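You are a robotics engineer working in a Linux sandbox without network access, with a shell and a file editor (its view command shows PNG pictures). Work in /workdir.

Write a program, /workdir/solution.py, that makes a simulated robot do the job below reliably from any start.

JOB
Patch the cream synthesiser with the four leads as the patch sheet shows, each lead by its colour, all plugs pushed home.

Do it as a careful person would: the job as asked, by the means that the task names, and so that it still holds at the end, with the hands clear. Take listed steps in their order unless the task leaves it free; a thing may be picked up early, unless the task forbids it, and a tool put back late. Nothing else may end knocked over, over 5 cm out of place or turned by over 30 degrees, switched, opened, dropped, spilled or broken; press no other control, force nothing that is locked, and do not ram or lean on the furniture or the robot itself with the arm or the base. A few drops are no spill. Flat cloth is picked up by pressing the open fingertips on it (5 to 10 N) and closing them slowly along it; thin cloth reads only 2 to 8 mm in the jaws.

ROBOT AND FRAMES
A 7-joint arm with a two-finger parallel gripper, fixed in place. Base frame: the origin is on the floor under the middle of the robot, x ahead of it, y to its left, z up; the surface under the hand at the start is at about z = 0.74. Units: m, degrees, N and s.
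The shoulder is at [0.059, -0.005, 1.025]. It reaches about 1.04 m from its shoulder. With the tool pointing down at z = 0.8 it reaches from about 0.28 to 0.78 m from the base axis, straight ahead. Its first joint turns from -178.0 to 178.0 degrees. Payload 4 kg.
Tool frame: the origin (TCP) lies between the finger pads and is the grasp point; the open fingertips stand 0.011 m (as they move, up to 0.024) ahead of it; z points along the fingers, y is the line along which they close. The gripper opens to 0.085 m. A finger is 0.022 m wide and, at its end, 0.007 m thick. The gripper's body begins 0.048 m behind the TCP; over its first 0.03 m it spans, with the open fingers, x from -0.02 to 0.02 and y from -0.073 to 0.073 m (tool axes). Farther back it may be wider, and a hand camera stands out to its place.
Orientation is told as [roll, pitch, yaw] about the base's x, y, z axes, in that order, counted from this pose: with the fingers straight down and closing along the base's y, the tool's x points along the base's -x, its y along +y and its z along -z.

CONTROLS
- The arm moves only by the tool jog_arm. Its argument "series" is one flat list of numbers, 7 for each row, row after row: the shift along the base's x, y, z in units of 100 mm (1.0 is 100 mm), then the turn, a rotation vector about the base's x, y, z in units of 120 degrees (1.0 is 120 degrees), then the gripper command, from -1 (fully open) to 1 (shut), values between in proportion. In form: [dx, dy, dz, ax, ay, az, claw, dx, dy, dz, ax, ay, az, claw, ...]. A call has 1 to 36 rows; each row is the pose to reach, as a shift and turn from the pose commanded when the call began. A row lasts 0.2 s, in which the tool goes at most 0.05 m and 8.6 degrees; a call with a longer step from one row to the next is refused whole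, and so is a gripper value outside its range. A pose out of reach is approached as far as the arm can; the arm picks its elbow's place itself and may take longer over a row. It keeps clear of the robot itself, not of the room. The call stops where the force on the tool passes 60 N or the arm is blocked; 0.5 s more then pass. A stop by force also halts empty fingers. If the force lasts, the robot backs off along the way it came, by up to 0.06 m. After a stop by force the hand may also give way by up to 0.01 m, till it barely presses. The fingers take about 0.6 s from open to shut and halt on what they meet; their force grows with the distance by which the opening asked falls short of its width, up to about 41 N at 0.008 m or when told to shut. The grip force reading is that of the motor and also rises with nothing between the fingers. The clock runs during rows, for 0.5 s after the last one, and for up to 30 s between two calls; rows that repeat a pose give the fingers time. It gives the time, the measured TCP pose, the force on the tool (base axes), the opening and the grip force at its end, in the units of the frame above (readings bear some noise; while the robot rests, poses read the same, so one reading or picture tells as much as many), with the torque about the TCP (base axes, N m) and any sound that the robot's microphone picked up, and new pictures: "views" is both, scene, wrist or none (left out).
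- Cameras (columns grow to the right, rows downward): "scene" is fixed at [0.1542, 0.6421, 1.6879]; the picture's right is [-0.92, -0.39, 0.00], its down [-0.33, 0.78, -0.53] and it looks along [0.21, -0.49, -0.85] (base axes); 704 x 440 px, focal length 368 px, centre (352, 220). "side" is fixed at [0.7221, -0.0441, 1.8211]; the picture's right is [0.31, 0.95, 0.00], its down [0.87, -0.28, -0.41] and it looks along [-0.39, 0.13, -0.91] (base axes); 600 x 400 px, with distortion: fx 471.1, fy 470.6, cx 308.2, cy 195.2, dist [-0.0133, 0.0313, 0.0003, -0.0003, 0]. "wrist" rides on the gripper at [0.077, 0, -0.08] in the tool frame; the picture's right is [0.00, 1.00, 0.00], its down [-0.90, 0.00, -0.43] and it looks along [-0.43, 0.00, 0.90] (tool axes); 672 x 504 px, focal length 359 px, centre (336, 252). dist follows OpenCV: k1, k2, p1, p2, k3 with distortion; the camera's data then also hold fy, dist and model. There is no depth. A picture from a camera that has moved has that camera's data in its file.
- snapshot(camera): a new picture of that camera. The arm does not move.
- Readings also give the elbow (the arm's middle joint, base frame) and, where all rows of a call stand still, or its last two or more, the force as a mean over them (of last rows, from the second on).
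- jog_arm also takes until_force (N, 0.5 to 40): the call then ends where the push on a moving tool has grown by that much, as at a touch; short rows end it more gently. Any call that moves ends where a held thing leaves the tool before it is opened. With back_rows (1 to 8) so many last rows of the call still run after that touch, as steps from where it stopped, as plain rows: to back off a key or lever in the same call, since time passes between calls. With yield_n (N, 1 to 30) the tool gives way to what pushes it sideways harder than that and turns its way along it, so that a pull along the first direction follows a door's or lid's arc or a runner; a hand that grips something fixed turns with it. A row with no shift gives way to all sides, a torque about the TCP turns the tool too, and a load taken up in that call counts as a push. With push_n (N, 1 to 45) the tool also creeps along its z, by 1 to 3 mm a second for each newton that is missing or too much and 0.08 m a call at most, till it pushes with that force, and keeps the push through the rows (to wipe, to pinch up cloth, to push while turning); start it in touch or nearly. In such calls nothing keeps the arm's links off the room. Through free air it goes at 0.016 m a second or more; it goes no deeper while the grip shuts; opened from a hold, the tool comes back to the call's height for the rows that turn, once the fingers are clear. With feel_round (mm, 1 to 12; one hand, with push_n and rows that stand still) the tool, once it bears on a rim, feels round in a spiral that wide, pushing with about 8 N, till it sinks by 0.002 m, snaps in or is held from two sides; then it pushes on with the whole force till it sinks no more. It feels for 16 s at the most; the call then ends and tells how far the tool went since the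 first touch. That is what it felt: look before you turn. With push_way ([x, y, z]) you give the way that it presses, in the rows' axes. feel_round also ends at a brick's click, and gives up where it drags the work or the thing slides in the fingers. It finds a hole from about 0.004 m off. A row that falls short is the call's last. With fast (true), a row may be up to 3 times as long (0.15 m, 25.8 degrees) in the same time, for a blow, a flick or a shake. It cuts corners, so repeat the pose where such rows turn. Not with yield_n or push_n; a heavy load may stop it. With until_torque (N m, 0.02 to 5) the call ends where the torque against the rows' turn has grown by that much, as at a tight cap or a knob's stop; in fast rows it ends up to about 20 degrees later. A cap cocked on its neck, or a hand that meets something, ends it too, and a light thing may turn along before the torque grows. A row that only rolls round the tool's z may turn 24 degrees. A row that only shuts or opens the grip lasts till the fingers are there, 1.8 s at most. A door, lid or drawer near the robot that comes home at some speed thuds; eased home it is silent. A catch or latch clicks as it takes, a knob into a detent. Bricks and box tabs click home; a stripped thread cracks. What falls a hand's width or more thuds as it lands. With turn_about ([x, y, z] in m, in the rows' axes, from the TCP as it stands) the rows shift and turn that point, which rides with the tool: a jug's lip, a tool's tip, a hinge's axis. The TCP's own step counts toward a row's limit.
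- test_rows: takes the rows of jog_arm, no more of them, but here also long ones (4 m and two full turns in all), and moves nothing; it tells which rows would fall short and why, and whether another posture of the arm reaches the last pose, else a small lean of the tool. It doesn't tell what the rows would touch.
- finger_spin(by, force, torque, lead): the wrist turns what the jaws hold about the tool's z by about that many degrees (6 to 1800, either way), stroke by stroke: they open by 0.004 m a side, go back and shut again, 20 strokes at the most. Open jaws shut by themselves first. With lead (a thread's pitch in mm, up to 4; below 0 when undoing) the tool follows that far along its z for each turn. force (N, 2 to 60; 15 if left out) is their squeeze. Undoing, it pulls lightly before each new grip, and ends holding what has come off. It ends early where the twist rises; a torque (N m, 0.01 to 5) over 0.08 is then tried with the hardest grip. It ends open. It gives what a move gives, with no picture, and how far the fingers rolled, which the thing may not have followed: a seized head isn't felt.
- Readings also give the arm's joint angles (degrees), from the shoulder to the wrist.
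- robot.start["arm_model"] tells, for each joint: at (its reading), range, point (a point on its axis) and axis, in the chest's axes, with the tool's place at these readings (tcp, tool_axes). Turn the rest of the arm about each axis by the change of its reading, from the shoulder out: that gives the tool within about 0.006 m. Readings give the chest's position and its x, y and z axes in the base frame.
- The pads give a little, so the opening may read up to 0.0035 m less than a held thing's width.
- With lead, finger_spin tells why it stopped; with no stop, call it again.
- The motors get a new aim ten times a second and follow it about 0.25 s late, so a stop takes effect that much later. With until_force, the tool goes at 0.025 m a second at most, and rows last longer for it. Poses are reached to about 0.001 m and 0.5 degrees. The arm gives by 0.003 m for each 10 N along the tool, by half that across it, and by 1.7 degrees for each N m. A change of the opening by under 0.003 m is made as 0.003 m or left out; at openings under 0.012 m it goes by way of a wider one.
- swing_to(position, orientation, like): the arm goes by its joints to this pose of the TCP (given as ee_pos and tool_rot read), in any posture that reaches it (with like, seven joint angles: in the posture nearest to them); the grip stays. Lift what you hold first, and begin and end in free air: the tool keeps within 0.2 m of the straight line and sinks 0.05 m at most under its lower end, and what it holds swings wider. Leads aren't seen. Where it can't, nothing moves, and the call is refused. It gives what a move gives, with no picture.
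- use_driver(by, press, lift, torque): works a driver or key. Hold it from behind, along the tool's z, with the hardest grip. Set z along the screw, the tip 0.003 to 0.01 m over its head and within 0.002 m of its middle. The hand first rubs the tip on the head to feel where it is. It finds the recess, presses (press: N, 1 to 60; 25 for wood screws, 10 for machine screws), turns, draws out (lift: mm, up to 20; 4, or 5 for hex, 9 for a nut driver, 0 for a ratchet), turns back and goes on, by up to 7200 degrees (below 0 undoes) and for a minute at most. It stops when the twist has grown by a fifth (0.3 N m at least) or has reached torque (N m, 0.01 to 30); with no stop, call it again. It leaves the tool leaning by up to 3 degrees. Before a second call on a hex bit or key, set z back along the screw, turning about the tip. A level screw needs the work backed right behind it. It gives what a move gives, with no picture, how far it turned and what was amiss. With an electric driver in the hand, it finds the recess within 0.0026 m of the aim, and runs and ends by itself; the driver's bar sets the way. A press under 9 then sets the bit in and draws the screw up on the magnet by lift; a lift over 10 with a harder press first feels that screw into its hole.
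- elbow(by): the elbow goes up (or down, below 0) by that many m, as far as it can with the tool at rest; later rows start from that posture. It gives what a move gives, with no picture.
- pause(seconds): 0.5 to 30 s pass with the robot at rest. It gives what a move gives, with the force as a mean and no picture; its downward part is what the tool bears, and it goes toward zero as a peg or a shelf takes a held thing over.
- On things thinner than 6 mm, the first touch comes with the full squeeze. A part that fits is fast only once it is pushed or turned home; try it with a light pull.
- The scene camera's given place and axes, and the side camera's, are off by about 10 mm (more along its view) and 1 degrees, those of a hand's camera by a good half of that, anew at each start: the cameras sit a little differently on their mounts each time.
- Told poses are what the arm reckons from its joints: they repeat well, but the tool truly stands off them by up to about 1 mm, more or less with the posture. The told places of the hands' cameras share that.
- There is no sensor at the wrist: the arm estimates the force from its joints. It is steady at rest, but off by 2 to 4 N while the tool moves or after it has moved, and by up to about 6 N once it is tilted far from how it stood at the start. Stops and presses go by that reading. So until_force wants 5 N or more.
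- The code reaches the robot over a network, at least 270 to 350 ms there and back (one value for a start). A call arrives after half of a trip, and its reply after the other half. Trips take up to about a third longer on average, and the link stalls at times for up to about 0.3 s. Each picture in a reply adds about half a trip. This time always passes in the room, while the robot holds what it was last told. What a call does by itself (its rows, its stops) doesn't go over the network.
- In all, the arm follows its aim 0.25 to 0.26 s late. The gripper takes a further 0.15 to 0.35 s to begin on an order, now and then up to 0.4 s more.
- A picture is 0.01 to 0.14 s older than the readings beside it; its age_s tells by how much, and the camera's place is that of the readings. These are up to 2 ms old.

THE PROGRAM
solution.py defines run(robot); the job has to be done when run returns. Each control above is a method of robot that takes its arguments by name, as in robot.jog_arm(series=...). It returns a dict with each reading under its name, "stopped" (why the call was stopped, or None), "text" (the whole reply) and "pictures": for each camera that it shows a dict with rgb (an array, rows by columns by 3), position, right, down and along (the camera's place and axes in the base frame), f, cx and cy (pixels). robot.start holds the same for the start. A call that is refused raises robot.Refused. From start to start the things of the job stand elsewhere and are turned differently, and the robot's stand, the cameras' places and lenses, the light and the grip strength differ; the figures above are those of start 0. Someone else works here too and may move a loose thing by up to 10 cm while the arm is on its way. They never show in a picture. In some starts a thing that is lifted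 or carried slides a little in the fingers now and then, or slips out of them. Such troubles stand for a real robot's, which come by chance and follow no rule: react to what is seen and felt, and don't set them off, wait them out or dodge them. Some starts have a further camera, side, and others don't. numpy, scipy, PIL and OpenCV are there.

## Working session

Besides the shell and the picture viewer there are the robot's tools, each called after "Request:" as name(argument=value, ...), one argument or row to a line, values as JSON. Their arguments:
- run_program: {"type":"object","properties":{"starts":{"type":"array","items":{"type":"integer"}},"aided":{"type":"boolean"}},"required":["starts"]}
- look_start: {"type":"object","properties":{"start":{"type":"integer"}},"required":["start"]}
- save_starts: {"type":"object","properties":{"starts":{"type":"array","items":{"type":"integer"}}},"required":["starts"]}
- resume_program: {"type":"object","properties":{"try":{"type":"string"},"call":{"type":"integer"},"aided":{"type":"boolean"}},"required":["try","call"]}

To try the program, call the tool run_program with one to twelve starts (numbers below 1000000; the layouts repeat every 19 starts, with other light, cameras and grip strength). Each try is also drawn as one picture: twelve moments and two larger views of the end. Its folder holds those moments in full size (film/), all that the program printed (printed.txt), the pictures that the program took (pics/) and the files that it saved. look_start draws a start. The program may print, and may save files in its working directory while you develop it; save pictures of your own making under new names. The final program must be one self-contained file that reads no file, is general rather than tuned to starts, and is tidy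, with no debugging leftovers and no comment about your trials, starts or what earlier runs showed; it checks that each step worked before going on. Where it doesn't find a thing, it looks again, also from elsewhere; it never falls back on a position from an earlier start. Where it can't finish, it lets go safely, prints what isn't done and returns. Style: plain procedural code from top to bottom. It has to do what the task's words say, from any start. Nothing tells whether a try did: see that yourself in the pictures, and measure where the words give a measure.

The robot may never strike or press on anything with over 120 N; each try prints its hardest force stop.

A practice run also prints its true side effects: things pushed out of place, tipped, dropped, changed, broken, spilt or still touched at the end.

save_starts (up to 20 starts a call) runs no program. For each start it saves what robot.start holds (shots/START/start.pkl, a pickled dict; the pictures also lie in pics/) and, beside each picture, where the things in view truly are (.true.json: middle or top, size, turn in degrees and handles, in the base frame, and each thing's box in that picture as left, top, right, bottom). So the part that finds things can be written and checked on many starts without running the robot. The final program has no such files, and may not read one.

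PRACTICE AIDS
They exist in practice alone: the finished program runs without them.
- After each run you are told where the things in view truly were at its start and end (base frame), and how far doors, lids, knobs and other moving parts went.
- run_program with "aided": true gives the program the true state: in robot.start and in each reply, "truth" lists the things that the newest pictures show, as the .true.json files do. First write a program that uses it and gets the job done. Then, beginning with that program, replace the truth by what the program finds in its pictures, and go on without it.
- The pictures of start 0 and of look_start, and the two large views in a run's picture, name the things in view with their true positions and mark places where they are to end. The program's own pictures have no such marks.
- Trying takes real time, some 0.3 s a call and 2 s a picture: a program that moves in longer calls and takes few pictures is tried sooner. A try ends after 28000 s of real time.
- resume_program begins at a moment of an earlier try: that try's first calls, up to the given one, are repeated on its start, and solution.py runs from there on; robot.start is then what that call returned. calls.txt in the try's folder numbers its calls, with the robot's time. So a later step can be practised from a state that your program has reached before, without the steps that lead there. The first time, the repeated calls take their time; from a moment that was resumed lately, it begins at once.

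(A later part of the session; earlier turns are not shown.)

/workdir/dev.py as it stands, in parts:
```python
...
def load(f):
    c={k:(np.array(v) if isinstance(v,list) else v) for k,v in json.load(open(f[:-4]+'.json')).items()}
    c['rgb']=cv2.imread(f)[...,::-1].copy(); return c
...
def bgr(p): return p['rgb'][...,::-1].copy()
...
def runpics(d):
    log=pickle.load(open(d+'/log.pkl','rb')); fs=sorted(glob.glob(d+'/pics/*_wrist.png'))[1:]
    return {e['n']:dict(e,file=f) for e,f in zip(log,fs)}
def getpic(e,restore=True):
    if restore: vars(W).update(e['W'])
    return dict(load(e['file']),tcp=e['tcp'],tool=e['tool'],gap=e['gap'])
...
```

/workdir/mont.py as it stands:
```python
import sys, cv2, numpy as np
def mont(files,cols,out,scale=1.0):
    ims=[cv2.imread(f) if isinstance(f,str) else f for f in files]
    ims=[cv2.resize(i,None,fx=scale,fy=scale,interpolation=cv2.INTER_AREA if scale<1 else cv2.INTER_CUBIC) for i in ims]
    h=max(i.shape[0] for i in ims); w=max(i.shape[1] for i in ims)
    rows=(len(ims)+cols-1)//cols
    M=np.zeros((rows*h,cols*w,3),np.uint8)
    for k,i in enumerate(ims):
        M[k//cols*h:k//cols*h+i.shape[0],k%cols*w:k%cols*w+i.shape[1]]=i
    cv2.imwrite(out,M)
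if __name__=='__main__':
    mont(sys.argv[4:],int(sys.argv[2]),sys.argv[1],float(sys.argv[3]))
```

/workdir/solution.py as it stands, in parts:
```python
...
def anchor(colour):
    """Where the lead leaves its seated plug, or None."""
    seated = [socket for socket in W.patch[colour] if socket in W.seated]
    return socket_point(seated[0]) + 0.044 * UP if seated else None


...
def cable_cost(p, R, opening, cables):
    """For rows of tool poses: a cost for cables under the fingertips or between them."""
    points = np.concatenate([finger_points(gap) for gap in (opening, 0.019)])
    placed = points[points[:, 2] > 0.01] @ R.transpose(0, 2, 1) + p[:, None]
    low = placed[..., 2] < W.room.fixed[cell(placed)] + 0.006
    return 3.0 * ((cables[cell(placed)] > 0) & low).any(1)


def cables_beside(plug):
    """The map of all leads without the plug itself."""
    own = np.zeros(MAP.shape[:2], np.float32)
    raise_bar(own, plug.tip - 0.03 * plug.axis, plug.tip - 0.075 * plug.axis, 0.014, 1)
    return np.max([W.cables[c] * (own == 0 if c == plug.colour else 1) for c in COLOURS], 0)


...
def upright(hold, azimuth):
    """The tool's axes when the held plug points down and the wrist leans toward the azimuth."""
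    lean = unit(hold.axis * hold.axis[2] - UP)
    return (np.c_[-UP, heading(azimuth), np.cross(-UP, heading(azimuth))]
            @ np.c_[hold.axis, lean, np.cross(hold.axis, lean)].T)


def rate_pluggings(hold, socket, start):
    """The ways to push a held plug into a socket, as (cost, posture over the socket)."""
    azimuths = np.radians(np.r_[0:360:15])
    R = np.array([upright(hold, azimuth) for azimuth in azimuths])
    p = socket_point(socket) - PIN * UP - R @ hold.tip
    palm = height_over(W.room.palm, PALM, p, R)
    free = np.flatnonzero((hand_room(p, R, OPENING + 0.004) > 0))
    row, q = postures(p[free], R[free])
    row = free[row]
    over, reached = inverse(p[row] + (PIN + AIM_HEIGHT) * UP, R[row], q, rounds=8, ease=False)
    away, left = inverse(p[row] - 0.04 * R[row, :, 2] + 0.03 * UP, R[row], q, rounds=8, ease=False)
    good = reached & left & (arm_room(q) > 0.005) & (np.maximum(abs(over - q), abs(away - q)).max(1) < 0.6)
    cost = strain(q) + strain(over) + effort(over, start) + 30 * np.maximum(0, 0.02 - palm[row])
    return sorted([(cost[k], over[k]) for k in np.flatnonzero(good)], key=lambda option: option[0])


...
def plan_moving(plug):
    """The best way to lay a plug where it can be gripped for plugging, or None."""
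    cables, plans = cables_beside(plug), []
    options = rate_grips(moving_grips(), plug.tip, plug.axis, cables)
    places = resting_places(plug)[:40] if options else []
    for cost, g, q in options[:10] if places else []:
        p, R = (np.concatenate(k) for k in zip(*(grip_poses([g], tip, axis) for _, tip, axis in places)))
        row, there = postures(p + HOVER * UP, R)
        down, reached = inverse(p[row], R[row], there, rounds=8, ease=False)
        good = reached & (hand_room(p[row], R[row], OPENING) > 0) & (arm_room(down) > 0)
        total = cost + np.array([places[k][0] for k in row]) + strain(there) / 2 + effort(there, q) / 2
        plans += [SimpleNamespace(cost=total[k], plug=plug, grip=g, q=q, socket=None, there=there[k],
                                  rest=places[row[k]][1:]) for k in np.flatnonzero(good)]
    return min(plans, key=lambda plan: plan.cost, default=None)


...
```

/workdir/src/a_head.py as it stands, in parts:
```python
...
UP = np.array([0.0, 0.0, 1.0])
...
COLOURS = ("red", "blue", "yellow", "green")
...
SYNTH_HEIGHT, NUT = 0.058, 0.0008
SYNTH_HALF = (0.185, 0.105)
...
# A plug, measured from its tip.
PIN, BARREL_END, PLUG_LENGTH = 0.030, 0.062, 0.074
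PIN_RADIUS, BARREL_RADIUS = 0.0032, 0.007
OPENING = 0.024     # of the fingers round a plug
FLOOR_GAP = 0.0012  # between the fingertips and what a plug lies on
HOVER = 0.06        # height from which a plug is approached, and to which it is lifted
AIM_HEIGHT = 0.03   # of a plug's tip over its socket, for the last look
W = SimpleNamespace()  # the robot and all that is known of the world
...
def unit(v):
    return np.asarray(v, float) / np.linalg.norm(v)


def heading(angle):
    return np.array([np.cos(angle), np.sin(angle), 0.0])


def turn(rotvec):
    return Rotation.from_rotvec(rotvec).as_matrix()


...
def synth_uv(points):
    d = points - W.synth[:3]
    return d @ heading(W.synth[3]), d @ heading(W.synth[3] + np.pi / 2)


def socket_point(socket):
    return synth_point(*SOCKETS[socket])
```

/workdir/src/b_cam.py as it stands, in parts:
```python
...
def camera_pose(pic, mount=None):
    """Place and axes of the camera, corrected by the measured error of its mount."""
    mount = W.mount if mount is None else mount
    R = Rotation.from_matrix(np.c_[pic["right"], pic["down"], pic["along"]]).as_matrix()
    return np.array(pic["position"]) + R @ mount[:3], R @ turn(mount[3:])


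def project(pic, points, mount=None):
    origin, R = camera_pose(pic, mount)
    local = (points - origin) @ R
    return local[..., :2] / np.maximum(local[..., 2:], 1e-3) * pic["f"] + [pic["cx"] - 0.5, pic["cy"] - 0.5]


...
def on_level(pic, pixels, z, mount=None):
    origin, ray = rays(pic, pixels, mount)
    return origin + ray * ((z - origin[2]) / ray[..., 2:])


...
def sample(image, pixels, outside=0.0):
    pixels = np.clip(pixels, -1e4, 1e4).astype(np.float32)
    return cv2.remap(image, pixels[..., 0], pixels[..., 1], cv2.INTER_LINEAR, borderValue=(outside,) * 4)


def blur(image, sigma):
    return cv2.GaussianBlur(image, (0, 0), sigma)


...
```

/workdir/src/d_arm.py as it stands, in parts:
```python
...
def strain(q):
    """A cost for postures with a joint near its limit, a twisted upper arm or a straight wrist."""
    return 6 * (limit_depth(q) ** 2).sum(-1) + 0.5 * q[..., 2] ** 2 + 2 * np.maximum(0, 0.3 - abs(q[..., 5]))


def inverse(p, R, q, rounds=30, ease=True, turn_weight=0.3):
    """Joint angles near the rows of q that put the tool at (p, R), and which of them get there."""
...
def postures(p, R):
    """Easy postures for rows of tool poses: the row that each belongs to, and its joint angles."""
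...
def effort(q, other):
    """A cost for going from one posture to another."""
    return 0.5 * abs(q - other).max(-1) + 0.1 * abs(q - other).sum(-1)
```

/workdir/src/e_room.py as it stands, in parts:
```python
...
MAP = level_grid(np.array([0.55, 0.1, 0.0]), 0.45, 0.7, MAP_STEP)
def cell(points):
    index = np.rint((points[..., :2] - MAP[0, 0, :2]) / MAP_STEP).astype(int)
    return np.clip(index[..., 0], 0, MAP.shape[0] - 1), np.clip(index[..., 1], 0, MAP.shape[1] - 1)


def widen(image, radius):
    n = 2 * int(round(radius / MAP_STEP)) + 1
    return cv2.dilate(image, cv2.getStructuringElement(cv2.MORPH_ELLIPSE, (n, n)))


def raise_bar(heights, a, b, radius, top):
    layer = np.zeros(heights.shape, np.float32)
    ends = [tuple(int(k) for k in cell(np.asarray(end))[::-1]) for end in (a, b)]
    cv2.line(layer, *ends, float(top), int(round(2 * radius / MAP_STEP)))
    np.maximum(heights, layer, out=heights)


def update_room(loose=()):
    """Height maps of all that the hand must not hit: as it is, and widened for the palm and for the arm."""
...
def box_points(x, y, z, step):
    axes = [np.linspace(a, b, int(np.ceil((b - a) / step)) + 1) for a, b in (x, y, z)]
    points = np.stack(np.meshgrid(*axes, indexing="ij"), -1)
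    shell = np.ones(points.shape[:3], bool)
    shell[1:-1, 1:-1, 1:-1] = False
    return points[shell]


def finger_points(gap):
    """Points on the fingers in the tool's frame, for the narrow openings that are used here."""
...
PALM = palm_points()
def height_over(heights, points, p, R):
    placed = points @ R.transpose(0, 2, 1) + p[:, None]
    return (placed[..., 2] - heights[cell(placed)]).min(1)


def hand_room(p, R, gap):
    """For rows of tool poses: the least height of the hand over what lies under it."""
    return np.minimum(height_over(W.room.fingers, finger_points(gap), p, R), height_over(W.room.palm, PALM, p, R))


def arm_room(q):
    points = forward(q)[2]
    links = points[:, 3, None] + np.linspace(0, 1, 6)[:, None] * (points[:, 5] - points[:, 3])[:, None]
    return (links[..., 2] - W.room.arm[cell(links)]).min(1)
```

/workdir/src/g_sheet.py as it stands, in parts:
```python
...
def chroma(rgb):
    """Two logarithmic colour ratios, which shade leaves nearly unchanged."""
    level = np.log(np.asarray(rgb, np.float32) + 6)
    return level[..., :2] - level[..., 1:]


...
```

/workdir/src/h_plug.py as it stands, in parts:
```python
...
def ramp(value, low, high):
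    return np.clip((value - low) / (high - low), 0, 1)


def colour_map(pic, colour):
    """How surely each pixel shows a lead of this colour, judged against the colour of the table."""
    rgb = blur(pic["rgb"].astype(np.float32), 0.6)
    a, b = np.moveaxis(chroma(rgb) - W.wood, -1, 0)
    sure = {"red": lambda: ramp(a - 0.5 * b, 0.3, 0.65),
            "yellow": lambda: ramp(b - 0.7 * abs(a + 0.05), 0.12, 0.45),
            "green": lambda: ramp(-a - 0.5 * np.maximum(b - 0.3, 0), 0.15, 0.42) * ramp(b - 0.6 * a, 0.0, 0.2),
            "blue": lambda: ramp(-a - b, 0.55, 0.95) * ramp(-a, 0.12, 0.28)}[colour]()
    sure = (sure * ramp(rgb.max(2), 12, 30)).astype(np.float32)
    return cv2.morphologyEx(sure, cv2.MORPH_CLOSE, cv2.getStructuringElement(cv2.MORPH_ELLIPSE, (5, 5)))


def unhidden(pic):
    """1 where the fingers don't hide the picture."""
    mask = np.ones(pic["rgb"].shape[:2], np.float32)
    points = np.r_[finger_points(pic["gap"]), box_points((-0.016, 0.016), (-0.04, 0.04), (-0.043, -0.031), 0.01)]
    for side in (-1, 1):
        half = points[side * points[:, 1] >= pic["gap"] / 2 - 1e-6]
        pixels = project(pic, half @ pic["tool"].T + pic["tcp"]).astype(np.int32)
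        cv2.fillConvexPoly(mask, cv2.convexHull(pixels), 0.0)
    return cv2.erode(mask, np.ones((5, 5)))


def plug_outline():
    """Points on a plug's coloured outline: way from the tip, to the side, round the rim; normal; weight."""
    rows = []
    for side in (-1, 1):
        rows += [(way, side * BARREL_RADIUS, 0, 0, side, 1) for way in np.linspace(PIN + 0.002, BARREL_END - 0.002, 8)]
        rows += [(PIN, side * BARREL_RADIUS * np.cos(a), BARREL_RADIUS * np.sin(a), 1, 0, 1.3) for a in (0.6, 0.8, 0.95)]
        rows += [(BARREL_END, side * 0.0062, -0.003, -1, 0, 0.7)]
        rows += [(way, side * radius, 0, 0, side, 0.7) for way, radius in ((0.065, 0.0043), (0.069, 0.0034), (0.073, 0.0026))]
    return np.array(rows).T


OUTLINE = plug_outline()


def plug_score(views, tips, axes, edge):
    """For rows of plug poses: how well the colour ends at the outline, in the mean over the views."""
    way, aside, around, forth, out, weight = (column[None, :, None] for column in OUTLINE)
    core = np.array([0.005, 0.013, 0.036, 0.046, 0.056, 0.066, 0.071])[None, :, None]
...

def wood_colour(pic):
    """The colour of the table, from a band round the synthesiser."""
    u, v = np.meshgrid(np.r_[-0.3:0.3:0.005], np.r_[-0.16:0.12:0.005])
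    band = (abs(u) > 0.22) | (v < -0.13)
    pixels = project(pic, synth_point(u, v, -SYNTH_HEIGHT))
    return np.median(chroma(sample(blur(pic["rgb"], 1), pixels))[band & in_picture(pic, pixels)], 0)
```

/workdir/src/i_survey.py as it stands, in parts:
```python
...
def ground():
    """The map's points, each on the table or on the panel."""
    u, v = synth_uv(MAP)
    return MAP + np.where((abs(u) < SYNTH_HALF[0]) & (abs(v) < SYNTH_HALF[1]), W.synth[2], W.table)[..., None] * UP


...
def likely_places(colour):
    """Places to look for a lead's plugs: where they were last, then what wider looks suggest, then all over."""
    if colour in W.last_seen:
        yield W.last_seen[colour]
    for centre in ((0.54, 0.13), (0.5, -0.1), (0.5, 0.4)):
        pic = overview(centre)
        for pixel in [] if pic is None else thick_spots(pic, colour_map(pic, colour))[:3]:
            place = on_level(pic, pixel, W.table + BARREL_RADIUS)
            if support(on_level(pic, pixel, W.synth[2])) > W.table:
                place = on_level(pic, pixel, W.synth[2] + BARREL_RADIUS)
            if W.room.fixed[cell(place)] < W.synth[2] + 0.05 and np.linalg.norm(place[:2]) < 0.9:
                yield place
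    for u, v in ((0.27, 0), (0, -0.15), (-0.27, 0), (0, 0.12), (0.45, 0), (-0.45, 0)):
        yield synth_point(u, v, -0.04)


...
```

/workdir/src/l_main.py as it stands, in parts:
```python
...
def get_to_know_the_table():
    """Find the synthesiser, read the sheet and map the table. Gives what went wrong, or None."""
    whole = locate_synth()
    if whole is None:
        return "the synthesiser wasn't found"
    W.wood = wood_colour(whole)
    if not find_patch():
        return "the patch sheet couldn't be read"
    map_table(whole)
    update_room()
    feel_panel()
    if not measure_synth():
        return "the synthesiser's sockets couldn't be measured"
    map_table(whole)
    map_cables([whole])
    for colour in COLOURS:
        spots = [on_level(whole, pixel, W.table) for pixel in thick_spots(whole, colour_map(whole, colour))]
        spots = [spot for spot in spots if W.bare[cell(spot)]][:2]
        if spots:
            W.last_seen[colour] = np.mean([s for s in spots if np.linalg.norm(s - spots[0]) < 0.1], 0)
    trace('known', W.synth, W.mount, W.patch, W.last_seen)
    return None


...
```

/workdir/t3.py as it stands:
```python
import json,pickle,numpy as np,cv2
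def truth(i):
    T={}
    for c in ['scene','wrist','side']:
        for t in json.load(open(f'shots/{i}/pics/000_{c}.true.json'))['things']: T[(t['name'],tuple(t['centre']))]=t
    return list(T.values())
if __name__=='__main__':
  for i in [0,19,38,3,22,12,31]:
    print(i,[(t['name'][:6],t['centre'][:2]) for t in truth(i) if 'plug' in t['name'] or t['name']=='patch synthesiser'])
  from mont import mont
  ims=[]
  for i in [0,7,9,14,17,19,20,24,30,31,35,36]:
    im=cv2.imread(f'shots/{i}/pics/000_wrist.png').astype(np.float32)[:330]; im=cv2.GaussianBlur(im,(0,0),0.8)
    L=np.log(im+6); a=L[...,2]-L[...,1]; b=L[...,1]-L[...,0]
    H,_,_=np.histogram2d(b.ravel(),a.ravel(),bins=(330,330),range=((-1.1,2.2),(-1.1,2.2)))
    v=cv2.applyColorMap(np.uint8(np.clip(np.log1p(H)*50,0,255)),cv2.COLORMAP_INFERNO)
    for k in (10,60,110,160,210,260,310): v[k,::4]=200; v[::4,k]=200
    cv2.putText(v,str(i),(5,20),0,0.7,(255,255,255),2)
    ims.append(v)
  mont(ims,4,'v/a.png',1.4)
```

```bash
cd /workdir && cp -r src src_old && python3 - <<'E'
s=open('src/h_plug.py').read()
head=s[:s.index('def colour_map')]
new=head+'''def colour_map(pic, colour):
    """How surely each pixel shows a lead of this colour, judged against the colour of the table."""
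    if colour not in pic:
        rgb = blur(pic["rgb"].astype(np.float32), 0.6)
        a, b = np.moveaxis(chroma(rgb) - W.wood, -1, 0)
        if colour == "red":
            sure = ramp(a - 0.5 * b, 0.3, 0.65)
        elif colour == "yellow":
            sure = ramp(b - 0.7 * abs(a + 0.05), 0.12, 0.45)
        elif colour == "green":
            sure = ramp(-a - 0.5 * np.maximum(b - 0.3, 0), 0.15, 0.42) * ramp(b - 0.6 * a, 0.0, 0.2)
        else:
            sure = ramp(-a - b, 0.55, 0.95) * ramp(-a, 0.12, 0.28)
        sure = (sure * ramp(rgb.max(2), 12, 30)).astype(np.float32)
        pic[colour] = cv2.morphologyEx(sure, cv2.MORPH_CLOSE, cv2.getStructuringElement(cv2.MORPH_ELLIPSE, (5, 5)))
    return pic[colour]


def unhidden(pic):
    """1 where the fingers don't hide the picture."""
    if "unhidden" not in pic:
        mask = np.ones(pic["rgb"].shape[:2], np.float32)
        points = np.r_[finger_points(pic["gap"]), box_points((-0.016, 0.016), (-0.04, 0.04), (-0.043, -0.031), 0.01)]
        for side in (-1, 1):
            half = points[side * points[:, 1] >= pic["gap"] / 2 - 1e-6]
            pixels = project(pic, half @ pic["tool"].T + pic["tcp"]).astype(np.int32)
            cv2.fillConvexPoly(mask, cv2.convexHull(pixels), 0.0)
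        pic["unhidden"] = cv2.erode(mask, np.ones((5, 5)))
    return pic["unhidden"]


def shades(pic, sigma):
    if sigma not in pic:
        pic[sigma] = blur(np.log(pic["rgb"].astype(np.float32) + 30), sigma)
    return pic[sigma]


def colour_outline():
    """Points on a plug's coloured outline: way from the tip, to the side, round the rim; normal; weight."""
    rows = []
    for side in (-1, 1):
        rows += [(way, side * BARREL_RADIUS, 0, 0, side, 1) for way in np.linspace(PIN + 0.002, BARREL_END - 0.002, 8)]
        rows += [(PIN, side * BARREL_RADIUS * np.cos(a), BARREL_RADIUS * np.sin(a), 1, 0, 1.3) for a in (0.6, 0.8, 0.95)]
        rows += [(BARREL_END, side * 0.0062, -0.003, -1, 0, 0.7)]
        rows += [(way, side * r, 0, 0, side, 0.7) for way, r in ((0.065, 0.0043), (0.069, 0.0034), (0.073, 0.0026))]
    return np.array(rows).T


def edge_strokes():
    """Short strokes on a plug's edges: way from the tip, radius, angle from the camera; their changes; weight."""
    rows = []
    for first, last, count in (((0.004, 0.003), (0.025, 0.003), 8), ((0.031, 0.0069), (0.059, 0.0067), 10),
                               ((0.064, 0.0042), (0.0725, 0.0031), 5)):
        slope = (last[1] - first[1]) / (last[0] - first[0])
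        rows += [(way, radius, angle, 0.001, 0.001 * slope, 0, 1)
                 for way, radius in np.linspace(first, last, count) for angle in (-1.52, 1.52)]
    for way, radius, span, count, weight in ((0, 0.0018, 0.7, 5, 1.5), (PIN, 0.0069, 1, 9, 1),
                                             (0.0615, 0.0067, 1, 9, 0.6), (PLUG_LENGTH, 0.003, 1.1, 5, 1)):
        rows += [(way, radius, angle, 0, 0, 0.1, weight) for angle in np.linspace(-span, span, count)]
    return np.array(rows).T


OUTLINE, STROKES = colour_outline(), edge_strokes()


def units(rows):
    return rows / (np.linalg.norm(rows, axis=-1, keepdims=True) + 1e-9)


def colour_score(pics, colour, tips, axes, reach):
    """For rows of plug poses: how well the colour ends within reach of the outline, in the mean over the pictures."""
    way, aside, around, forth, out, weight = OUTLINE[..., None]
    core = np.c_[[0.005, 0.013, 0.036, 0.046, 0.056, 0.066, 0.071]]
    total, seen = 0.0, 0.0
    for pic in pics:
        colours, clear = colour_map(pic, colour), unhidden(pic)
        sight = units(tips - MIDDLE * axes - camera_pose(pic)[0])
        side = units(np.cross(axes, sight))
        ahead, rim = np.cross(sight, side), np.cross(side, axes)
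        rim *= np.sign((rim * ahead).sum(1, keepdims=True))
        points = tips[:, None] - way * axes[:, None] + aside * side[:, None] + around * rim[:, None]
        normals = reach * (forth * ahead[:, None] + out * side[:, None])
        inner, outer = project(pic, points - normals), project(pic, points + normals)
        shown = sample(clear, inner) * weight.T
        middle = project(pic, tips[:, None] - core * axes[:, None])
        wrong = (abs(sample(colours, middle) - (core.T > PIN)) * sample(clear, middle)).sum(1)
        total += ((sample(colours, inner) - sample(colours, outer)) * shown).sum(1) - 1.5 * wrong
        seen += np.maximum(shown.sum(1), 0.6 * weight.sum())
    return total / seen


def edge_score(pics, tips, axes, sigma):
    """For rows of plug poses: how well the pictures, blurred by sigma, show edges along the strokes."""
    strokes, total, seen = STROKES[..., None], 0.0, 0.0
    for pic in pics:
        side = units(np.cross(axes, camera_pose(pic)[0] - tips))[:, None]
        toward = np.cross(side, axes[:, None])
        at, on = (project(pic, tips[:, None] - way * axes[:, None] + r * (np.cos(a) * toward + np.sin(a) * side))
                  for way, r, a in (strokes[:3], strokes[:3] + strokes[3:6]))
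        across = 1.15 * sigma * units((on - at)[..., ::-1] * [1, -1])
        step = np.linalg.norm(sample(shades(pic, sigma), at + across) - sample(shades(pic, sigma), at - across), axis=-1)
        shown = sample(unhidden(pic), at) * STROKES[6]
        total += (step / (step + 0.25) * shown).sum(1)
        seen += np.maximum(shown.sum(1), 0.6 * STROKES[6].sum())
    return total / seen


def plug_score(pics, colour, tips, axes, sigma=0.7):
    return edge_score(pics, tips, axes, sigma) + 0.3 * colour_score(pics, colour, tips, axes, 0.0017 * sigma)


def plug_at(colour, middle, axis, quality=0.0):
    return SimpleNamespace(colour=colour, middle=middle, axis=axis, tip=middle + MIDDLE * axis, quality=quality)


def plug_frame(axis, side=None):
    """Axes x along the plug, y level or else toward the given side, and z across both."""
    side = np.cross(UP, axis) + [1e-9, 0, 0] if side is None else side
    side = unit(side - axis * (side @ axis))
    return np.c_[axis, side, np.cross(axis, side)]


def varied(plug, frame, rows):
    """Tips and axes for rows of three shifts and two leans of a plug, along the axes of the frame."""
    axes = units(plug.axis + rows[:, 3:] @ frame[:, 1:].T)
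    return plug.middle + rows[:, :3] @ frame.T + MIDDLE * axes, axes


def climb(score, plug, spread, rounds, side=None):
    """Improve a plug's pose by rounds of sampling that close in on the best score(tips, axes)."""
    rng, frame = np.random.default_rng(0), plug_frame(plug.axis, side)
    x, scatter = np.zeros(5), np.eye(5)
    for _ in range(rounds):
        rows = x + rng.normal(size=(160, 5)) @ np.linalg.cholesky(scatter + 1e-6 * np.eye(5)).T
        best = rows[np.argsort(-score(*varied(plug, frame, rows * spread)))[:16]]
        x, scatter = best.mean(0), 0.4 * scatter + 0.6 * (best - x).T @ (best - x) / len(best)
    tips, axes = varied(plug, frame, x[None] * spread)
    return plug_at(plug.colour, tips[0] - MIDDLE * axes[0], axes[0], score(tips, axes)[0])


def support(point):
    """The height of the panel or table under a point."""
    u, v = synth_uv(point)
    return W.synth[2] if abs(u) < SYNTH_HALF[0] and abs(v) < SYNTH_HALF[1] else W.table


def refine_plug(pics, plug):
    """Fit a loose plug finely; one that comes out a little inside what it lies on is raised."""
    plug = climb(lambda *poses: plug_score(pics, plug.colour, *poses), plug, [0.002, 0.002, 0.003, 0.05, 0.2], 16)
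    ends = [(plug.tip - way * plug.axis, r) for way, r in ((0, PIN_RADIUS), (PIN, BARREL_RADIUS), (BARREL_END, BARREL_RADIUS))]
    sunk = max(support(end) + r * np.hypot(*plug.axis[:2]) - end[2] for end, r in ends)
    return plug_at(plug.colour, plug.middle + sunk * (0 < sunk < 0.004) * UP, plug.axis, plug.quality)


def cover(pic, mask, a, b, radius):
    """Zero a rod between two points in a picture-sized mask."""
    ends = project(pic, np.array([a, b])).round().astype(int).clip(-5000, 5000)
    depth = max(((a + b) / 2 - camera_pose(pic)[0]) @ pic["along"], 0.05)
    cv2.line(mask, ends[0].tolist(), ends[1].tolist(), 0.0, int(2 * radius * pic["f"] / depth) + 2)


def thick_spots(pic, colour):
    """Pixels where the colour is as wide as a plug's barrel, the clearest first; seated plugs are left out."""
    colours = colour_map(pic, colour) * unhidden(pic)
    for socket in W.seated:
        cover(pic, colours, socket_point(socket), socket_point(socket) + 0.04 * UP, 0.009)
    width = 0.014 * pic["f"] / (camera_pose(pic)[0][2] - W.table)
    thick = blur(colours, 0.35 * width) - blur(colours, 1.5 * width)
    spots = []
    while len(spots) < 6 and thick.max() > 0.17:
        spots.append(cv2.minMaxLoc(thick)[3])
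        cv2.circle(thick, spots[-1], int(1.5 * width), 0.0, -1)
    return spots


def plug_on_ray(pics, colour, pic, pixel):
    """The plug that fits the pictures best among those whose barrel one of them shows at this pixel, or None."""
    heights, yaws, pitches = (k.reshape(-1, 1) for k in np.meshgrid(
        W.table + BARREL_RADIUS + np.r_[0:0.1:0.0097], np.radians(np.r_[0:360:20]), np.radians([20, 0, -20, -45, -70])))
    middles = on_level(pic, [pixel], heights)
    axes = np.c_[np.cos(pitches) * np.cos(yaws), np.cos(pitches) * np.sin(yaws), np.sin(pitches)]
    k = np.argmax(colour_score(pics, colour, middles + MIDDLE * axes, axes, 0.0035) - 0.05 * abs(pitches[:, 0]))
    rough = [climb(lambda *poses: colour_score(pics, colour, *poses, 0.002), plug_at(colour, middles[k], axis),
                   [0.004, 0.003, 0.005, 0.2, 0.25], 7) for axis in (axes[k], -axes[k])]
    enough = max(0.3, max(plug.quality for plug in rough) - 0.2)
    return max((refine_plug(pics, plug) for plug in rough if plug.quality > enough),
               key=lambda plug: plug.quality, default=None)


def find_plugs(pics, colour):
    """The loose plugs of one colour that the pictures show, the surest first."""
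    plugs = []
    for pic in pics:
        for pixel in thick_spots(pic, colour):
            unexplained = np.ones(pic["rgb"].shape[:2], np.float32)
            for plug in plugs:
                cover(pic, unexplained, plug.tip - 0.034 * plug.axis, plug.tip - 0.068 * plug.axis, 0.007)
            plug = plug_on_ray(pics, colour, pic, pixel) if unexplained[pixel[::-1]] else None
            known = [other.middle for other in plugs] + [socket_point(s) + h * UP for s in W.seated for h in (0.016, 0.03)]
            if (plug is not None and plug.quality > 0.55 and plug.middle[2] > support(plug.middle)
                    and all(np.linalg.norm(plug.middle - place) > 0.011 for place in known)):
                plug.pics = pics
                plugs.append(plug)
    return sorted(plugs, key=lambda plug: -plug.quality)[:2]


def measure_hold(pic, hold):
    """How the held plug sits in the tool's frame, which may be far from the given hold; None if it isn't seen."""
    pics, R = [dict(pic, unhidden=np.ones(pic["rgb"].shape[:2], np.float32))], pic["tool"]
    plug = plug_at(hold.colour, pic["tcp"] + R @ hold.middle, R @ hold.axis)
    rows = np.stack(np.meshgrid(np.r_[-0.02:0.021:0.00125], 0, np.r_[-0.009:0.01:0.003], 0, np.r_[-0.48:0.5:0.08]), -1)
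    tips, axes = varied(plug, plug_frame(plug.axis, R[:, 1]), rows.reshape(-1, 5))
    rough = np.argsort(-plug_score(pics, hold.colour, tips, axes, 1.6))[[0, 3, 12]]
    starts = [plug] + [plug_at(hold.colour, tips[k] - MIDDLE * axes[k], axes[k]) for k in rough]
    plug = max((climb(lambda *poses: plug_score(pics, hold.colour, *poses), start,
                      [0.0015, 0.0006, 0.002, 0.006, 0.06], 16, R[:, 1]) for start in starts), key=lambda p: p.quality)
    trace('hold', plug.quality, R.T @ (plug.tip - pic["tcp"]), np.degrees(np.arcsin(plug.axis @ R[:, 2])))
    if plug.quality < 0.55:
        return None
    return plug_at(hold.colour, R.T @ (plug.middle - pic["tcp"]), R.T @ plug.axis, plug.quality)


def standing_height(pics, socket, colour):
    """How far the plug in a socket stands proud of home, and how well such a plug fits the pictures."""
    proud = np.r_[-0.002:0.026:0.0004]
    tips, axes = socket_point(socket) + np.c_[proud + NUT - PIN] * UP, np.tile(-UP, (len(proud), 1))
    score = colour_score(pics, colour, tips, axes, 0.002) + edge_score(pics, tips, axes, 1.6)
    return proud[score.argmax()], score.max()


'''+s[s.index('def wood_colour'):]
open('src/h_plug.py','w').write(new)
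s=open('src/a_head.py').read()
s=s.replace("PIN, BARREL_END, PLUG_LENGTH = 0.030, 0.062, 0.074","PIN, MIDDLE, BARREL_END, PLUG_LENGTH = 0.030, 0.046, 0.062, 0.074")
open('src/a_head.py','w').write(s)
E
cat >> dev.py <<'E'
VERB=False
def trace(*a,**k):
    if VERB: print(*a)
def tplug(e,near,colour=''):
    return min([t for t in e['truth'] if colour+' patch plug' in t['name']],key=lambda t:np.linalg.norm(np.array(t['centre'])-near))
E
cat > t12.py <<'E'
exec(open('/workdir/dev.py').read())
import gzip
P=runpics('runs/010_start0'); ns=sorted(P)
rng=np.random.default_rng(1)
for n in (38,41,45,157,228,234,238,382,388,445,449,453,501,505,509):
    e=P[n]; pic=getpic(e); t=tplug(e,e['tcp']); c=e['tool'].T@(np.array(t['centre'])-e['tcp']); out=[]
    for k in range(4):
        tilt=np.radians((46 if n in(157,501,505,509) else 55)+rng.uniform(-20,20)*(k>0)); a=np.array([np.cos(tilt),0,np.sin(tilt)])
        t0=time.time()
        h=measure_hold(pic,plug_at(t['name'].split()[0],c*[1,0,1]-0.009*a+(k>0)*(a*rng.uniform(-.015,.015)+np.array([-a[2],0,a[0]])*rng.uniform(-.006,.006)),a))
        out.append('None' if h is None else '%s %.1f q%.2f'%(((h.middle+0.009*h.axis-c)*1000).round(1),np.degrees(np.arcsin(h.axis[2])),h.quality))
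    print(n,' | '.join(out),round(time.time()-t0,2))
for f in sorted(glob.glob('runs/010_start0/W*.pkl.gz')):
    n=int(f.split('W')[1][:3]); st=pickle.load(gzip.open(f)); vars(W).update(st)
    last=[k for k in ns if k<=n][-2:]
    pics=[getpic(P[k],False) for k in last]; out=[]; t0=time.time()
    for colour in COLOURS:
        for p in find_plugs(pics,colour):
            t=tplug(P[last[-1]],p.middle,colour)
            out.append('%s%d,%d q%.2f'%(colour[0],np.linalg.norm(p.tip-0.037*p.axis-t['centre'])*1000,round(np.degrees(np.arcsin(p.axis[2]))+90-t['tilt']),p.quality))
    print(n,round(time.time()-t0,1),' '.join(out))
E
time python3 t12.py
```

```text
Traceback (most recent call last):
  File "/workdir/t12.py", line 10, in <module>
    h=measure_hold(pic,plug_at(t['name'].split()[0],c*[1,0,1]-0.009*a+(k>0)*(a*rng.uniform(-.015,.015)+np.array([-a[2],0,a[0]])*rng.uniform(-.006,.006)),a))
  File "/workdir/src/h_plug.py", line 220, in measure_hold
    tips, axes = varied(plug, plug_frame(plug.axis, R[:, 1]), rows.reshape(-1, 5))
                              ~~~~~~~~~~^^^^^^^^^^^^^^^^^^^^
TypeError: plug_frame() takes 1 positional argument but 2 were given

real	0m1.032s
user	0m0.739s
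sys	0m0.165s
```

```bash
cd /workdir && cat > src/j_plan.py <<'E'


# ---------------------------------------------------------------- planning grips

def free_sockets(colour):
    return [socket for socket in W.patch[colour] if socket not in W.seated]


def anchor(colour):
    """Where the lead leaves its seated plug, or None."""
    seated = [socket for socket in W.patch[colour] if socket in W.seated]
    return socket_point(seated[0]) + 0.044 * UP if seated else None


def grip(tilt_deg, flip=False, roll_deg=0, way=MIDDLE, depth=0.0055, opening=OPENING):
    """A grip in the plug's frame, so far from its tip: the fingers lean toward the tip and reach past the axis."""
    tilt, roll = np.radians([tilt_deg, roll_deg])
    R = turn([roll, 0, 0]) @ turn([0, -tilt, 0]) @ np.diag([-1.0, 1.0, -1.0] if flip else [1.0, -1.0, -1.0])
    p = turn([roll, 0, 0]) @ [-way, 0, 0.011 * abs(np.sin(tilt)) - depth] - 0.024 * R[:, 2]
    cost = (OPENING - opening) * 100 + abs(roll_deg) / 300 + np.interp(depth, [0.0025, 0.0055, 0.009], [1.0, 0.1, 0.0])
    return SimpleNamespace(p=p, R=R, opening=opening, cost=cost, kind=(tilt_deg, flip, roll_deg, way))


def grips_of(tilts, flips, rolls, ways, cost):
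    grips = [grip(tilt, flip, roll, way, depth, opening) for tilt in tilts for flip in flips for roll in rolls
             for way in ways for depth in (0.009, 0.0055, 0.0025) for opening in (OPENING, 0.02)]
    for g in grips:
        g.cost += cost(g.kind[0], g.kind[3])
    return grips


# A plug can be stood upright only if the fingers lean far; to lay it somewhere else, any grip will do.
PLUGGING_GRIPS = grips_of((46, 50, 55, 60, 66), [False], (0, 10, -10, 25, -25, 45, -45, 70, -70, 100, -100, 140, -140, 180),
                          [MIDDLE], lambda tilt, way: abs(tilt - 57) / 20)
MOVING_GRIPS = grips_of(range(-45, 61, 15), (False, True), (0, 10, -10, 30, -30, 60, -60), (MIDDLE, 0.036, 0.017),
                        lambda tilt, way: abs(tilt) / 90 + (MIDDLE - way) * 50)


def grip_poses(grips, tip, axis):
    frame = plug_frame(axis)
    return np.array([g.p for g in grips]) @ frame.T + tip, frame @ np.array([g.R for g in grips])


def cable_cost(p, R, opening, cables):
    """For rows of tool poses: a cost for cables under the fingertips or between them."""
    points = np.concatenate([finger_points(gap) for gap in (opening, 0.019)])
    placed = points[points[:, 2] > 0.01] @ R.transpose(0, 2, 1) + p[:, None]
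    low = placed[..., 2] < W.room.fixed[cell(placed)] + 0.006
    return 3.0 * ((cables[cell(placed)] > 0) & low).any(1)


def cables_beside(plug):
    """The map of all leads without the plug itself."""
    own = np.zeros(MAP.shape[:2], np.float32)
    raise_bar(own, plug.tip - 0.03 * plug.axis, plug.tip - 0.075 * plug.axis, 0.014, 1)
    return np.max([W.cables[c] * (own == 0 if c == plug.colour else 1) for c in COLOURS], 0)


def rate_grips(grips, plug):
    """The grips that the hand and the arm can take on a plug, as (cost, grip, posture over it)."""
    p, R = grip_poses(grips, plug.tip, plug.axis)
    cost, cables = np.array([g.cost for g in grips]), cables_beside(plug)
    for opening in {g.opening for g in grips}:
        rows = np.flatnonzero([g.opening == opening for g in grips])
        cost[rows] += np.where(hand_room(p[rows], R[rows], opening) > FLOOR_GAP, 0, np.inf)
        rows = rows[np.isfinite(cost[rows])]
        cost[rows] += cable_cost(p[rows], R[rows], opening, cables)
        cost[rows] += np.where(hand_room(p[rows], R[rows], opening + 0.004) > 0, 0, 0.7)
    best_of_kind = {grips[k].kind: k for k in np.argsort(-cost) if np.isfinite(cost[k])}
    free = np.array(sorted(best_of_kind.values(), key=lambda k: cost[k])[:70], int)
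    row, q = postures(p[free], R[free])
    row = free[row]
    over, reached = inverse(p[row] + HOVER * UP, R[row], q, rounds=8, ease=False)
    good = reached & (arm_room(q) > 0) & (abs(over - q).max(1) < 0.6)
    cost = cost[row] + (strain(q) + strain(over)) / 2 + effort(over, W.q) / 5
    return sorted([(cost[k], grips[row[k]], over[k]) for k in np.flatnonzero(good)], key=lambda option: option[0])


def hold_of(g, colour):
    """A gripped plug in the tool's frame."""
    return plug_at(colour, -g.R.T @ g.p - MIDDLE * g.R[0], g.R[0])


def upright(hold, azimuth):
    """The tool's axes when the held plug points down and the wrist leans toward the azimuth."""
    lean = unit(hold.axis * hold.axis[2] - UP)
    return (np.c_[-UP, heading(azimuth), np.cross(-UP, heading(azimuth))]
            @ np.c_[hold.axis, lean, np.cross(hold.axis, lean)].T)


def rate_pluggings(hold, socket, start):
    """The ways to push a held plug into a socket, as (cost, posture over the socket)."""
    azimuths = np.radians(np.r_[0:360:15])
    R = np.array([upright(hold, azimuth) for azimuth in azimuths])
    p = socket_point(socket) - PIN * UP - R @ hold.tip
    palm = height_over(W.room.palm, PALM, p, R)
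    free = np.flatnonzero(hand_room(p, R, OPENING + 0.004) > 0)
    row, q = postures(p[free], R[free])
    row = free[row]
    over, reached = inverse(p[row] + (PIN + AIM_HEIGHT) * UP, R[row], q, rounds=8, ease=False)
    away, left = inverse(p[row] - 0.04 * R[row, :, 2] + 0.03 * UP, R[row], q, rounds=8, ease=False)
    good = reached & left & (arm_room(q) > 0.005) & (np.maximum(abs(over - q), abs(away - q)).max(1) < 0.6)
    cost = strain(q) + strain(over) + effort(over, start) + 30 * np.maximum(0, 0.02 - palm[row])
    return sorted([(cost[k], over[k]) for k in np.flatnonzero(good)], key=lambda option: option[0])


def plan_plugging(plug):
    """The best way to take a loose plug straight to a socket, or None."""
    socket = min(free_sockets(plug.colour), key=lambda s: np.linalg.norm(socket_point(s) - plug.middle))
    plans = []
    for cost, g, q in rate_grips(PLUGGING_GRIPS, plug)[:6]:
        plans += [SimpleNamespace(cost=cost + more / 2, plug=plug, grip=g, q=q, socket=socket)
                  for more, _ in rate_pluggings(hold_of(g, plug.colour), socket, q)[:1]]
    return min(plans, key=lambda plan: plan.cost, default=None)


def resting_places(plug):
    """Poses on the bare table or the panel from which a plug could be taken to a socket, as (cost, tip, axis)."""
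    floor = ground()
    panel = (floor[..., 2] > W.table).astype(np.uint8)
    others = np.max([W.cables[colour] for colour in COLOURS if colour != plug.colour], 0)
    taken = (W.room.fingers > floor[..., 2] + 0.002) | (((W.bare == 0) | (widen(panel, 0.004) > 0)) & (panel == 0))
    taken = taken.astype(np.uint8)
    shut = widen(taken, 0.04) | widen(others, 0.03)
    middles = floor[::12, ::12][shut[::12, ::12] == 0] + BARREL_RADIUS * UP
    middles, axes = np.repeat(middles, 24, 0), np.tile([heading(a) for a in np.radians(np.r_[0:360:15])], (len(middles), 1))
    tips = middles + MIDDLE * axes
    cost = 4 * np.linalg.norm(middles - plug.middle, axis=1) + 0.5 * np.arccos(np.clip(axes @ plug.axis, -1, 1))
    cost += 0.3 * widen(W.cables[plug.colour], 0.02)[cell(middles)] + 3 * widen(taken, 0.012)[cell(tips)]
    if anchor(plug.colour) is not None:
        cost += 30 * np.maximum(0, np.linalg.norm(tips - PLUG_LENGTH * axes - anchor(plug.colour), axis=1) - 0.26)
    g = grip(55)
    frames = np.stack([axes, np.cross(UP, axes), np.tile(UP, (len(axes), 1))], 2)
    p, R = tips + frames @ g.p, frames @ g.R
    reach = np.linalg.norm(p - 0.31 * R[:, :, 2] - W.arm.points[1], axis=1)
    order = np.array([k for k in np.argsort(cost) if 0.33 < reach[k] < 0.66][:1500], int)
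    order = order[hand_room(p[order] + 0.002 * UP, R[order], 0.05) > 0][:150]
    row, q = postures(p[order], R[order])
    row = order[row]
    best = {}
    for k, total in sorted(zip(row, cost[row] + strain(q) + 9 * (arm_room(q) < 0.02)), key=lambda pair: pair[1]):
        best.setdefault(k, (total, tips[k], axes[k]))
    return list(best.values())


def plan_moving(plug):
    """The best way to lay a plug where it can be gripped for plugging, or None."""
    options, plans = rate_grips(MOVING_GRIPS, plug), []
    places = resting_places(plug)[:40] if options else []
    for cost, g, q in options[:10] if places else []:
        level = grip(g.kind[0], g.kind[1], 0, g.kind[3])
        p, R = (np.concatenate(k) for k in zip(*(grip_poses([level], tip, axis) for _, tip, axis in places)))
        row, there = postures(p + HOVER * UP, R)
        down, reached = inverse(p[row], R[row], there, rounds=8, ease=False)
        good = reached & (hand_room(p[row], R[row], OPENING) > 0) & (arm_room(down) > 0)
        total = cost + np.array([places[k][0] for k in row]) + strain(there) / 2 + effort(there, q) / 2
        plans += [SimpleNamespace(cost=total[k], plug=plug, grip=g, q=q, socket=None, there=there[k])
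                  for k in np.flatnonzero(good)]
    return min(plans, key=lambda plan: plan.cost, default=None)


def plan_next(plugs):
    """The best next step for a lead: a plug to a socket, or else to a better place."""
    plans = []
    for planner, surcharge in ((plan_plugging, 0), (plan_moving, 2)):
        for plug in plugs if min((plan.cost for plan in plans), default=np.inf) > 3 else []:
            update_room([other for other in W.loose if other is not plug])
            plan = planner(plug)
            if plan is not None:
                plan.cost += surcharge
                plans.append(plan)
    return min(plans, key=lambda plan: plan.cost, default=None)
E
sed -i 's/^FLOOR_GAP = .*/FLOOR_GAP = 0.0008  # least room between the fingertips and what a plug lies on/' src/a_head.py
python3 - <<'E'
s=open('/workdir/src/i_survey.py').read()
s=s.replace("thick_spots(pic, colour_map(pic, colour))","thick_spots(pic, colour)")
open('/workdir/src/i_survey.py','w').write(s)
s=open('/workdir/src/l_main.py').read()
s=s.replace("thick_spots(whole, colour_map(whole, colour))","thick_spots(whole, colour)")
open('/workdir/src/l_main.py','w').write(s)
E
time python3 t12.py
```

```text
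38 [-0.5  1.1 -0.4] 54.7 q0.93 | [-0.5  1.1 -0.4] 54.7 q0.93 | [-0.4  1.1 -0.4] 54.8 q0.93 | [-0.4  1.1 -0.4] 54.8 q0.93 0.45
41 [-0.2 -0.1 -0.1] 54.9 q0.78 | [-0.2 -0.1 -0.1] 54.9 q0.78 | [-0.2 -0.1 -0.1] 54.9 q0.78 | [-0.2 -0.1 -0.1] 54.9 q0.78 0.41
45 [-0.3 -0.1 -0.1] 54.9 q0.75 | [-0.6 -0.3  0.2] 54.6 q0.75 | [-0.6 -0.3  0.2] 54.6 q0.75 | [-0.6 -0.3  0.2] 54.6 q0.75 0.42
157 [0.  0.3 0. ] 51.5 q0.88 | [0.1 0.3 0. ] 51.6 q0.88 | [0.1 0.3 0. ] 51.6 q0.88 | [0.1 0.3 0. ] 51.6 q0.88 0.4
228 [-1.1  0.1 -0.2] 54.9 q0.87 | [-1.1  0.1 -0.2] 54.9 q0.87 | [-1.1  0.1 -0.2] 54.9 q0.87 | [-1.1  0.1 -0.2] 54.9 q0.87 0.41
234 [-1.1  0.2  0.9] 55.1 q0.65 | [-1.1  0.2  0.9] 55.0 q0.65 | [-1.1  0.2  0.9] 55.1 q0.65 | [-1.1  0.2  0.9] 55.1 q0.65 0.41
238 [-0.9 -0.2  0.6] 55.4 q0.66 | [-0.9 -0.2  0.6] 55.4 q0.66 | [-0.9 -0.2  0.6] 55.4 q0.66 | [-0.9 -0.2  0.6] 55.3 q0.66 0.4
382 [-0.5 -0.3  0.3] 58.0 q0.88 | [-0.5 -0.3  0.3] 58.0 q0.88 | [-0.5 -0.3  0.3] 58.0 q0.88 | [-0.5 -0.3  0.3] 58.0 q0.88 0.46
388 [-1.6 -0.1  0.8] 54.5 q0.65 | [-0.6  0.  -0.9] 55.7 q0.66 | [-0.6  0.  -0.9] 55.7 q0.66 | [-0.6  0.  -0.8] 55.7 q0.66 0.43
445 [ 0.7  0.7 -0.9] 55.8 q0.90 | [ 0.7  0.7 -0.8] 55.8 q0.90 | [ 0.8  0.7 -0.9] 55.8 q0.90 | [ 0.8  0.7 -0.9] 55.8 q0.90 0.42
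449 [ 0.9  0.4 -1.4] 55.0 q0.84 | [ 0.9  0.4 -1.4] 55.0 q0.84 | [ 0.9  0.4 -1.4] 55.0 q0.84 | [ 0.9  0.4 -1.4] 55.0 q0.84 0.41
453 [ 0.1  0.9 -1. ] 47.9 q0.84 | [ 0.1  0.9 -1.1] 47.9 q0.84 | [ 0.1  0.9 -1. ] 47.8 q0.84 | [ 0.1  0.9 -1. ] 47.8 q0.84 0.43
501 [0.8 0.7 0.1] 47.3 q0.92 | [0.8 0.7 0.1] 47.4 q0.92 | [0.8 0.7 0.1] 47.4 q0.92 | [0.8 0.7 0.1] 47.3 q0.92 0.4
505 [-0.5  0.9 -0.2] 46.5 q0.91 | [-0.5  0.9 -0.2] 46.4 q0.91 | [-0.5  0.9 -0.2] 46.5 q0.91 | [-0.5  0.9 -0.2] 46.5 q0.91 0.4
509 [ 0.1  0.9 -0.2] 46.1 q0.94 | [ 0.1  0.9 -0.2] 46.1 q0.94 | [ 0.1  0.9 -0.2] 46.1 q0.94 | [ 0.1  0.9 -0.2] 46.1 q0.94 0.41
27 3.1 b1,-1 q0.76 b0,0 q0.56 y1,-1 q0.85 y1,-1 q0.84 g1,-1 q0.88 g0,-1 q0.87
65 4.1 b0,-1 q0.78 b0,-1 q0.68 y0,-1 q0.80 y0,-1 q0.78 g0,-1 q0.84
85 3.9 b1,0 q0.78 b39,-15 q0.56 y0,-1 q0.78 y1,0 q0.77 g1,0 q0.85
105 4.0 y1,-1 q0.79 y1,0 q0.77 g1,0 q0.85
125 5.6 b0,-1 q0.70 y0,-1 q0.82 g0,-1 q0.80
145 5.2 y0,0 q0.77 y17,-7 q0.62 g0,0 q0.85
166 4.0 b0,-1 q0.81 b0,0 q0.79 y0,-1 q0.79 g0,0 q0.85
188 5.9 b1,-1 q0.83 y0,-1 q0.79 y1,-1 q0.78 g1,-2 q0.85
192 3.6 b1,-1 q0.81 b1,0 q0.78 y1,-1 q0.77 g1,-2 q0.81
213 4.0 b0,0 q0.78 b0,0 q0.78 y0,0 q0.81 y1,0 q0.79 g1,0 q0.83
274 5.5 b1,-1 q0.78 y1,-1 q0.78 y0,0 q0.73 g0,0 q0.87
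294 3.3 b1,-1 q0.79 y0,0 q0.78 y33,32 q0.55 g1,-1 q0.83
314 4.8 b0,0 q0.75 y0,-3 q0.62 g1,-1 q0.82
337 3.2 b0,0 q0.75 y0,0 q0.79 g1,0 q0.81
370 3.2 b0,-1 q0.76 y1,0 q0.81 y1,0 q0.75 g1,-1 q0.81
413 1.0 r1,-3 q0.92 r1,-1 q0.90
434 3.1 r1,0 q0.92 r0,0 q0.90
469 3.4 r1,0 q0.93
490 3.3 r0,-1 q0.96
531 5.6 r1,3 q0.73 y8,-3 q0.75 g1,0 q0.62
538 6.9 r15,179 q0.75
565 3.2 r1,-1 q0.87
real	1m56.571s
user	1m54.163s
sys	0m0.869s
```

```bash
cd /workdir && cat >> dev.py <<'E'
def draw_strokes(pic,tip,axis,crop=(170,470,280,396),z=4):
    im=cv2.resize((255*(bgr(pic)[crop[0]:crop[1],crop[2]:crop[3]]/255.)**0.7).astype(np.uint8),None,fx=z,fy=z,interpolation=cv2.INTER_CUBIC)
    side=unit(np.cross(axis,camera_pose(pic)[0]-tip)); toward=np.cross(side,axis)
    way,r,a=STROKES[:3,:,None]
    for u in project(pic,tip-way*axis+r*(np.cos(a)*toward+np.sin(a)*side)):
        cv2.circle(im,tuple(int(k) for k in np.rint(((u-[crop[2],crop[0]]+0.5)*z-0.5)*8)),14,(0,255,255),-1,cv2.LINE_AA,3)
    return im
E
cat > x.py <<'E'
exec(open('/workdir/dev.py').read())
P=runpics('runs/010_start0'); ims=[]
for n in (453,449,238):
    e=P[n]; pic=getpic(e); h=measure_hold(pic,hold_of(grip(55),'red' if n>400 else 'blue'))
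    ims.append(draw_strokes(pic,pic['tcp']+pic['tool']@h.tip,pic['tool']@h.axis))
mont(ims,3,'v/a.png',1)
E
python3 x.py
```

```text
(no output)
```

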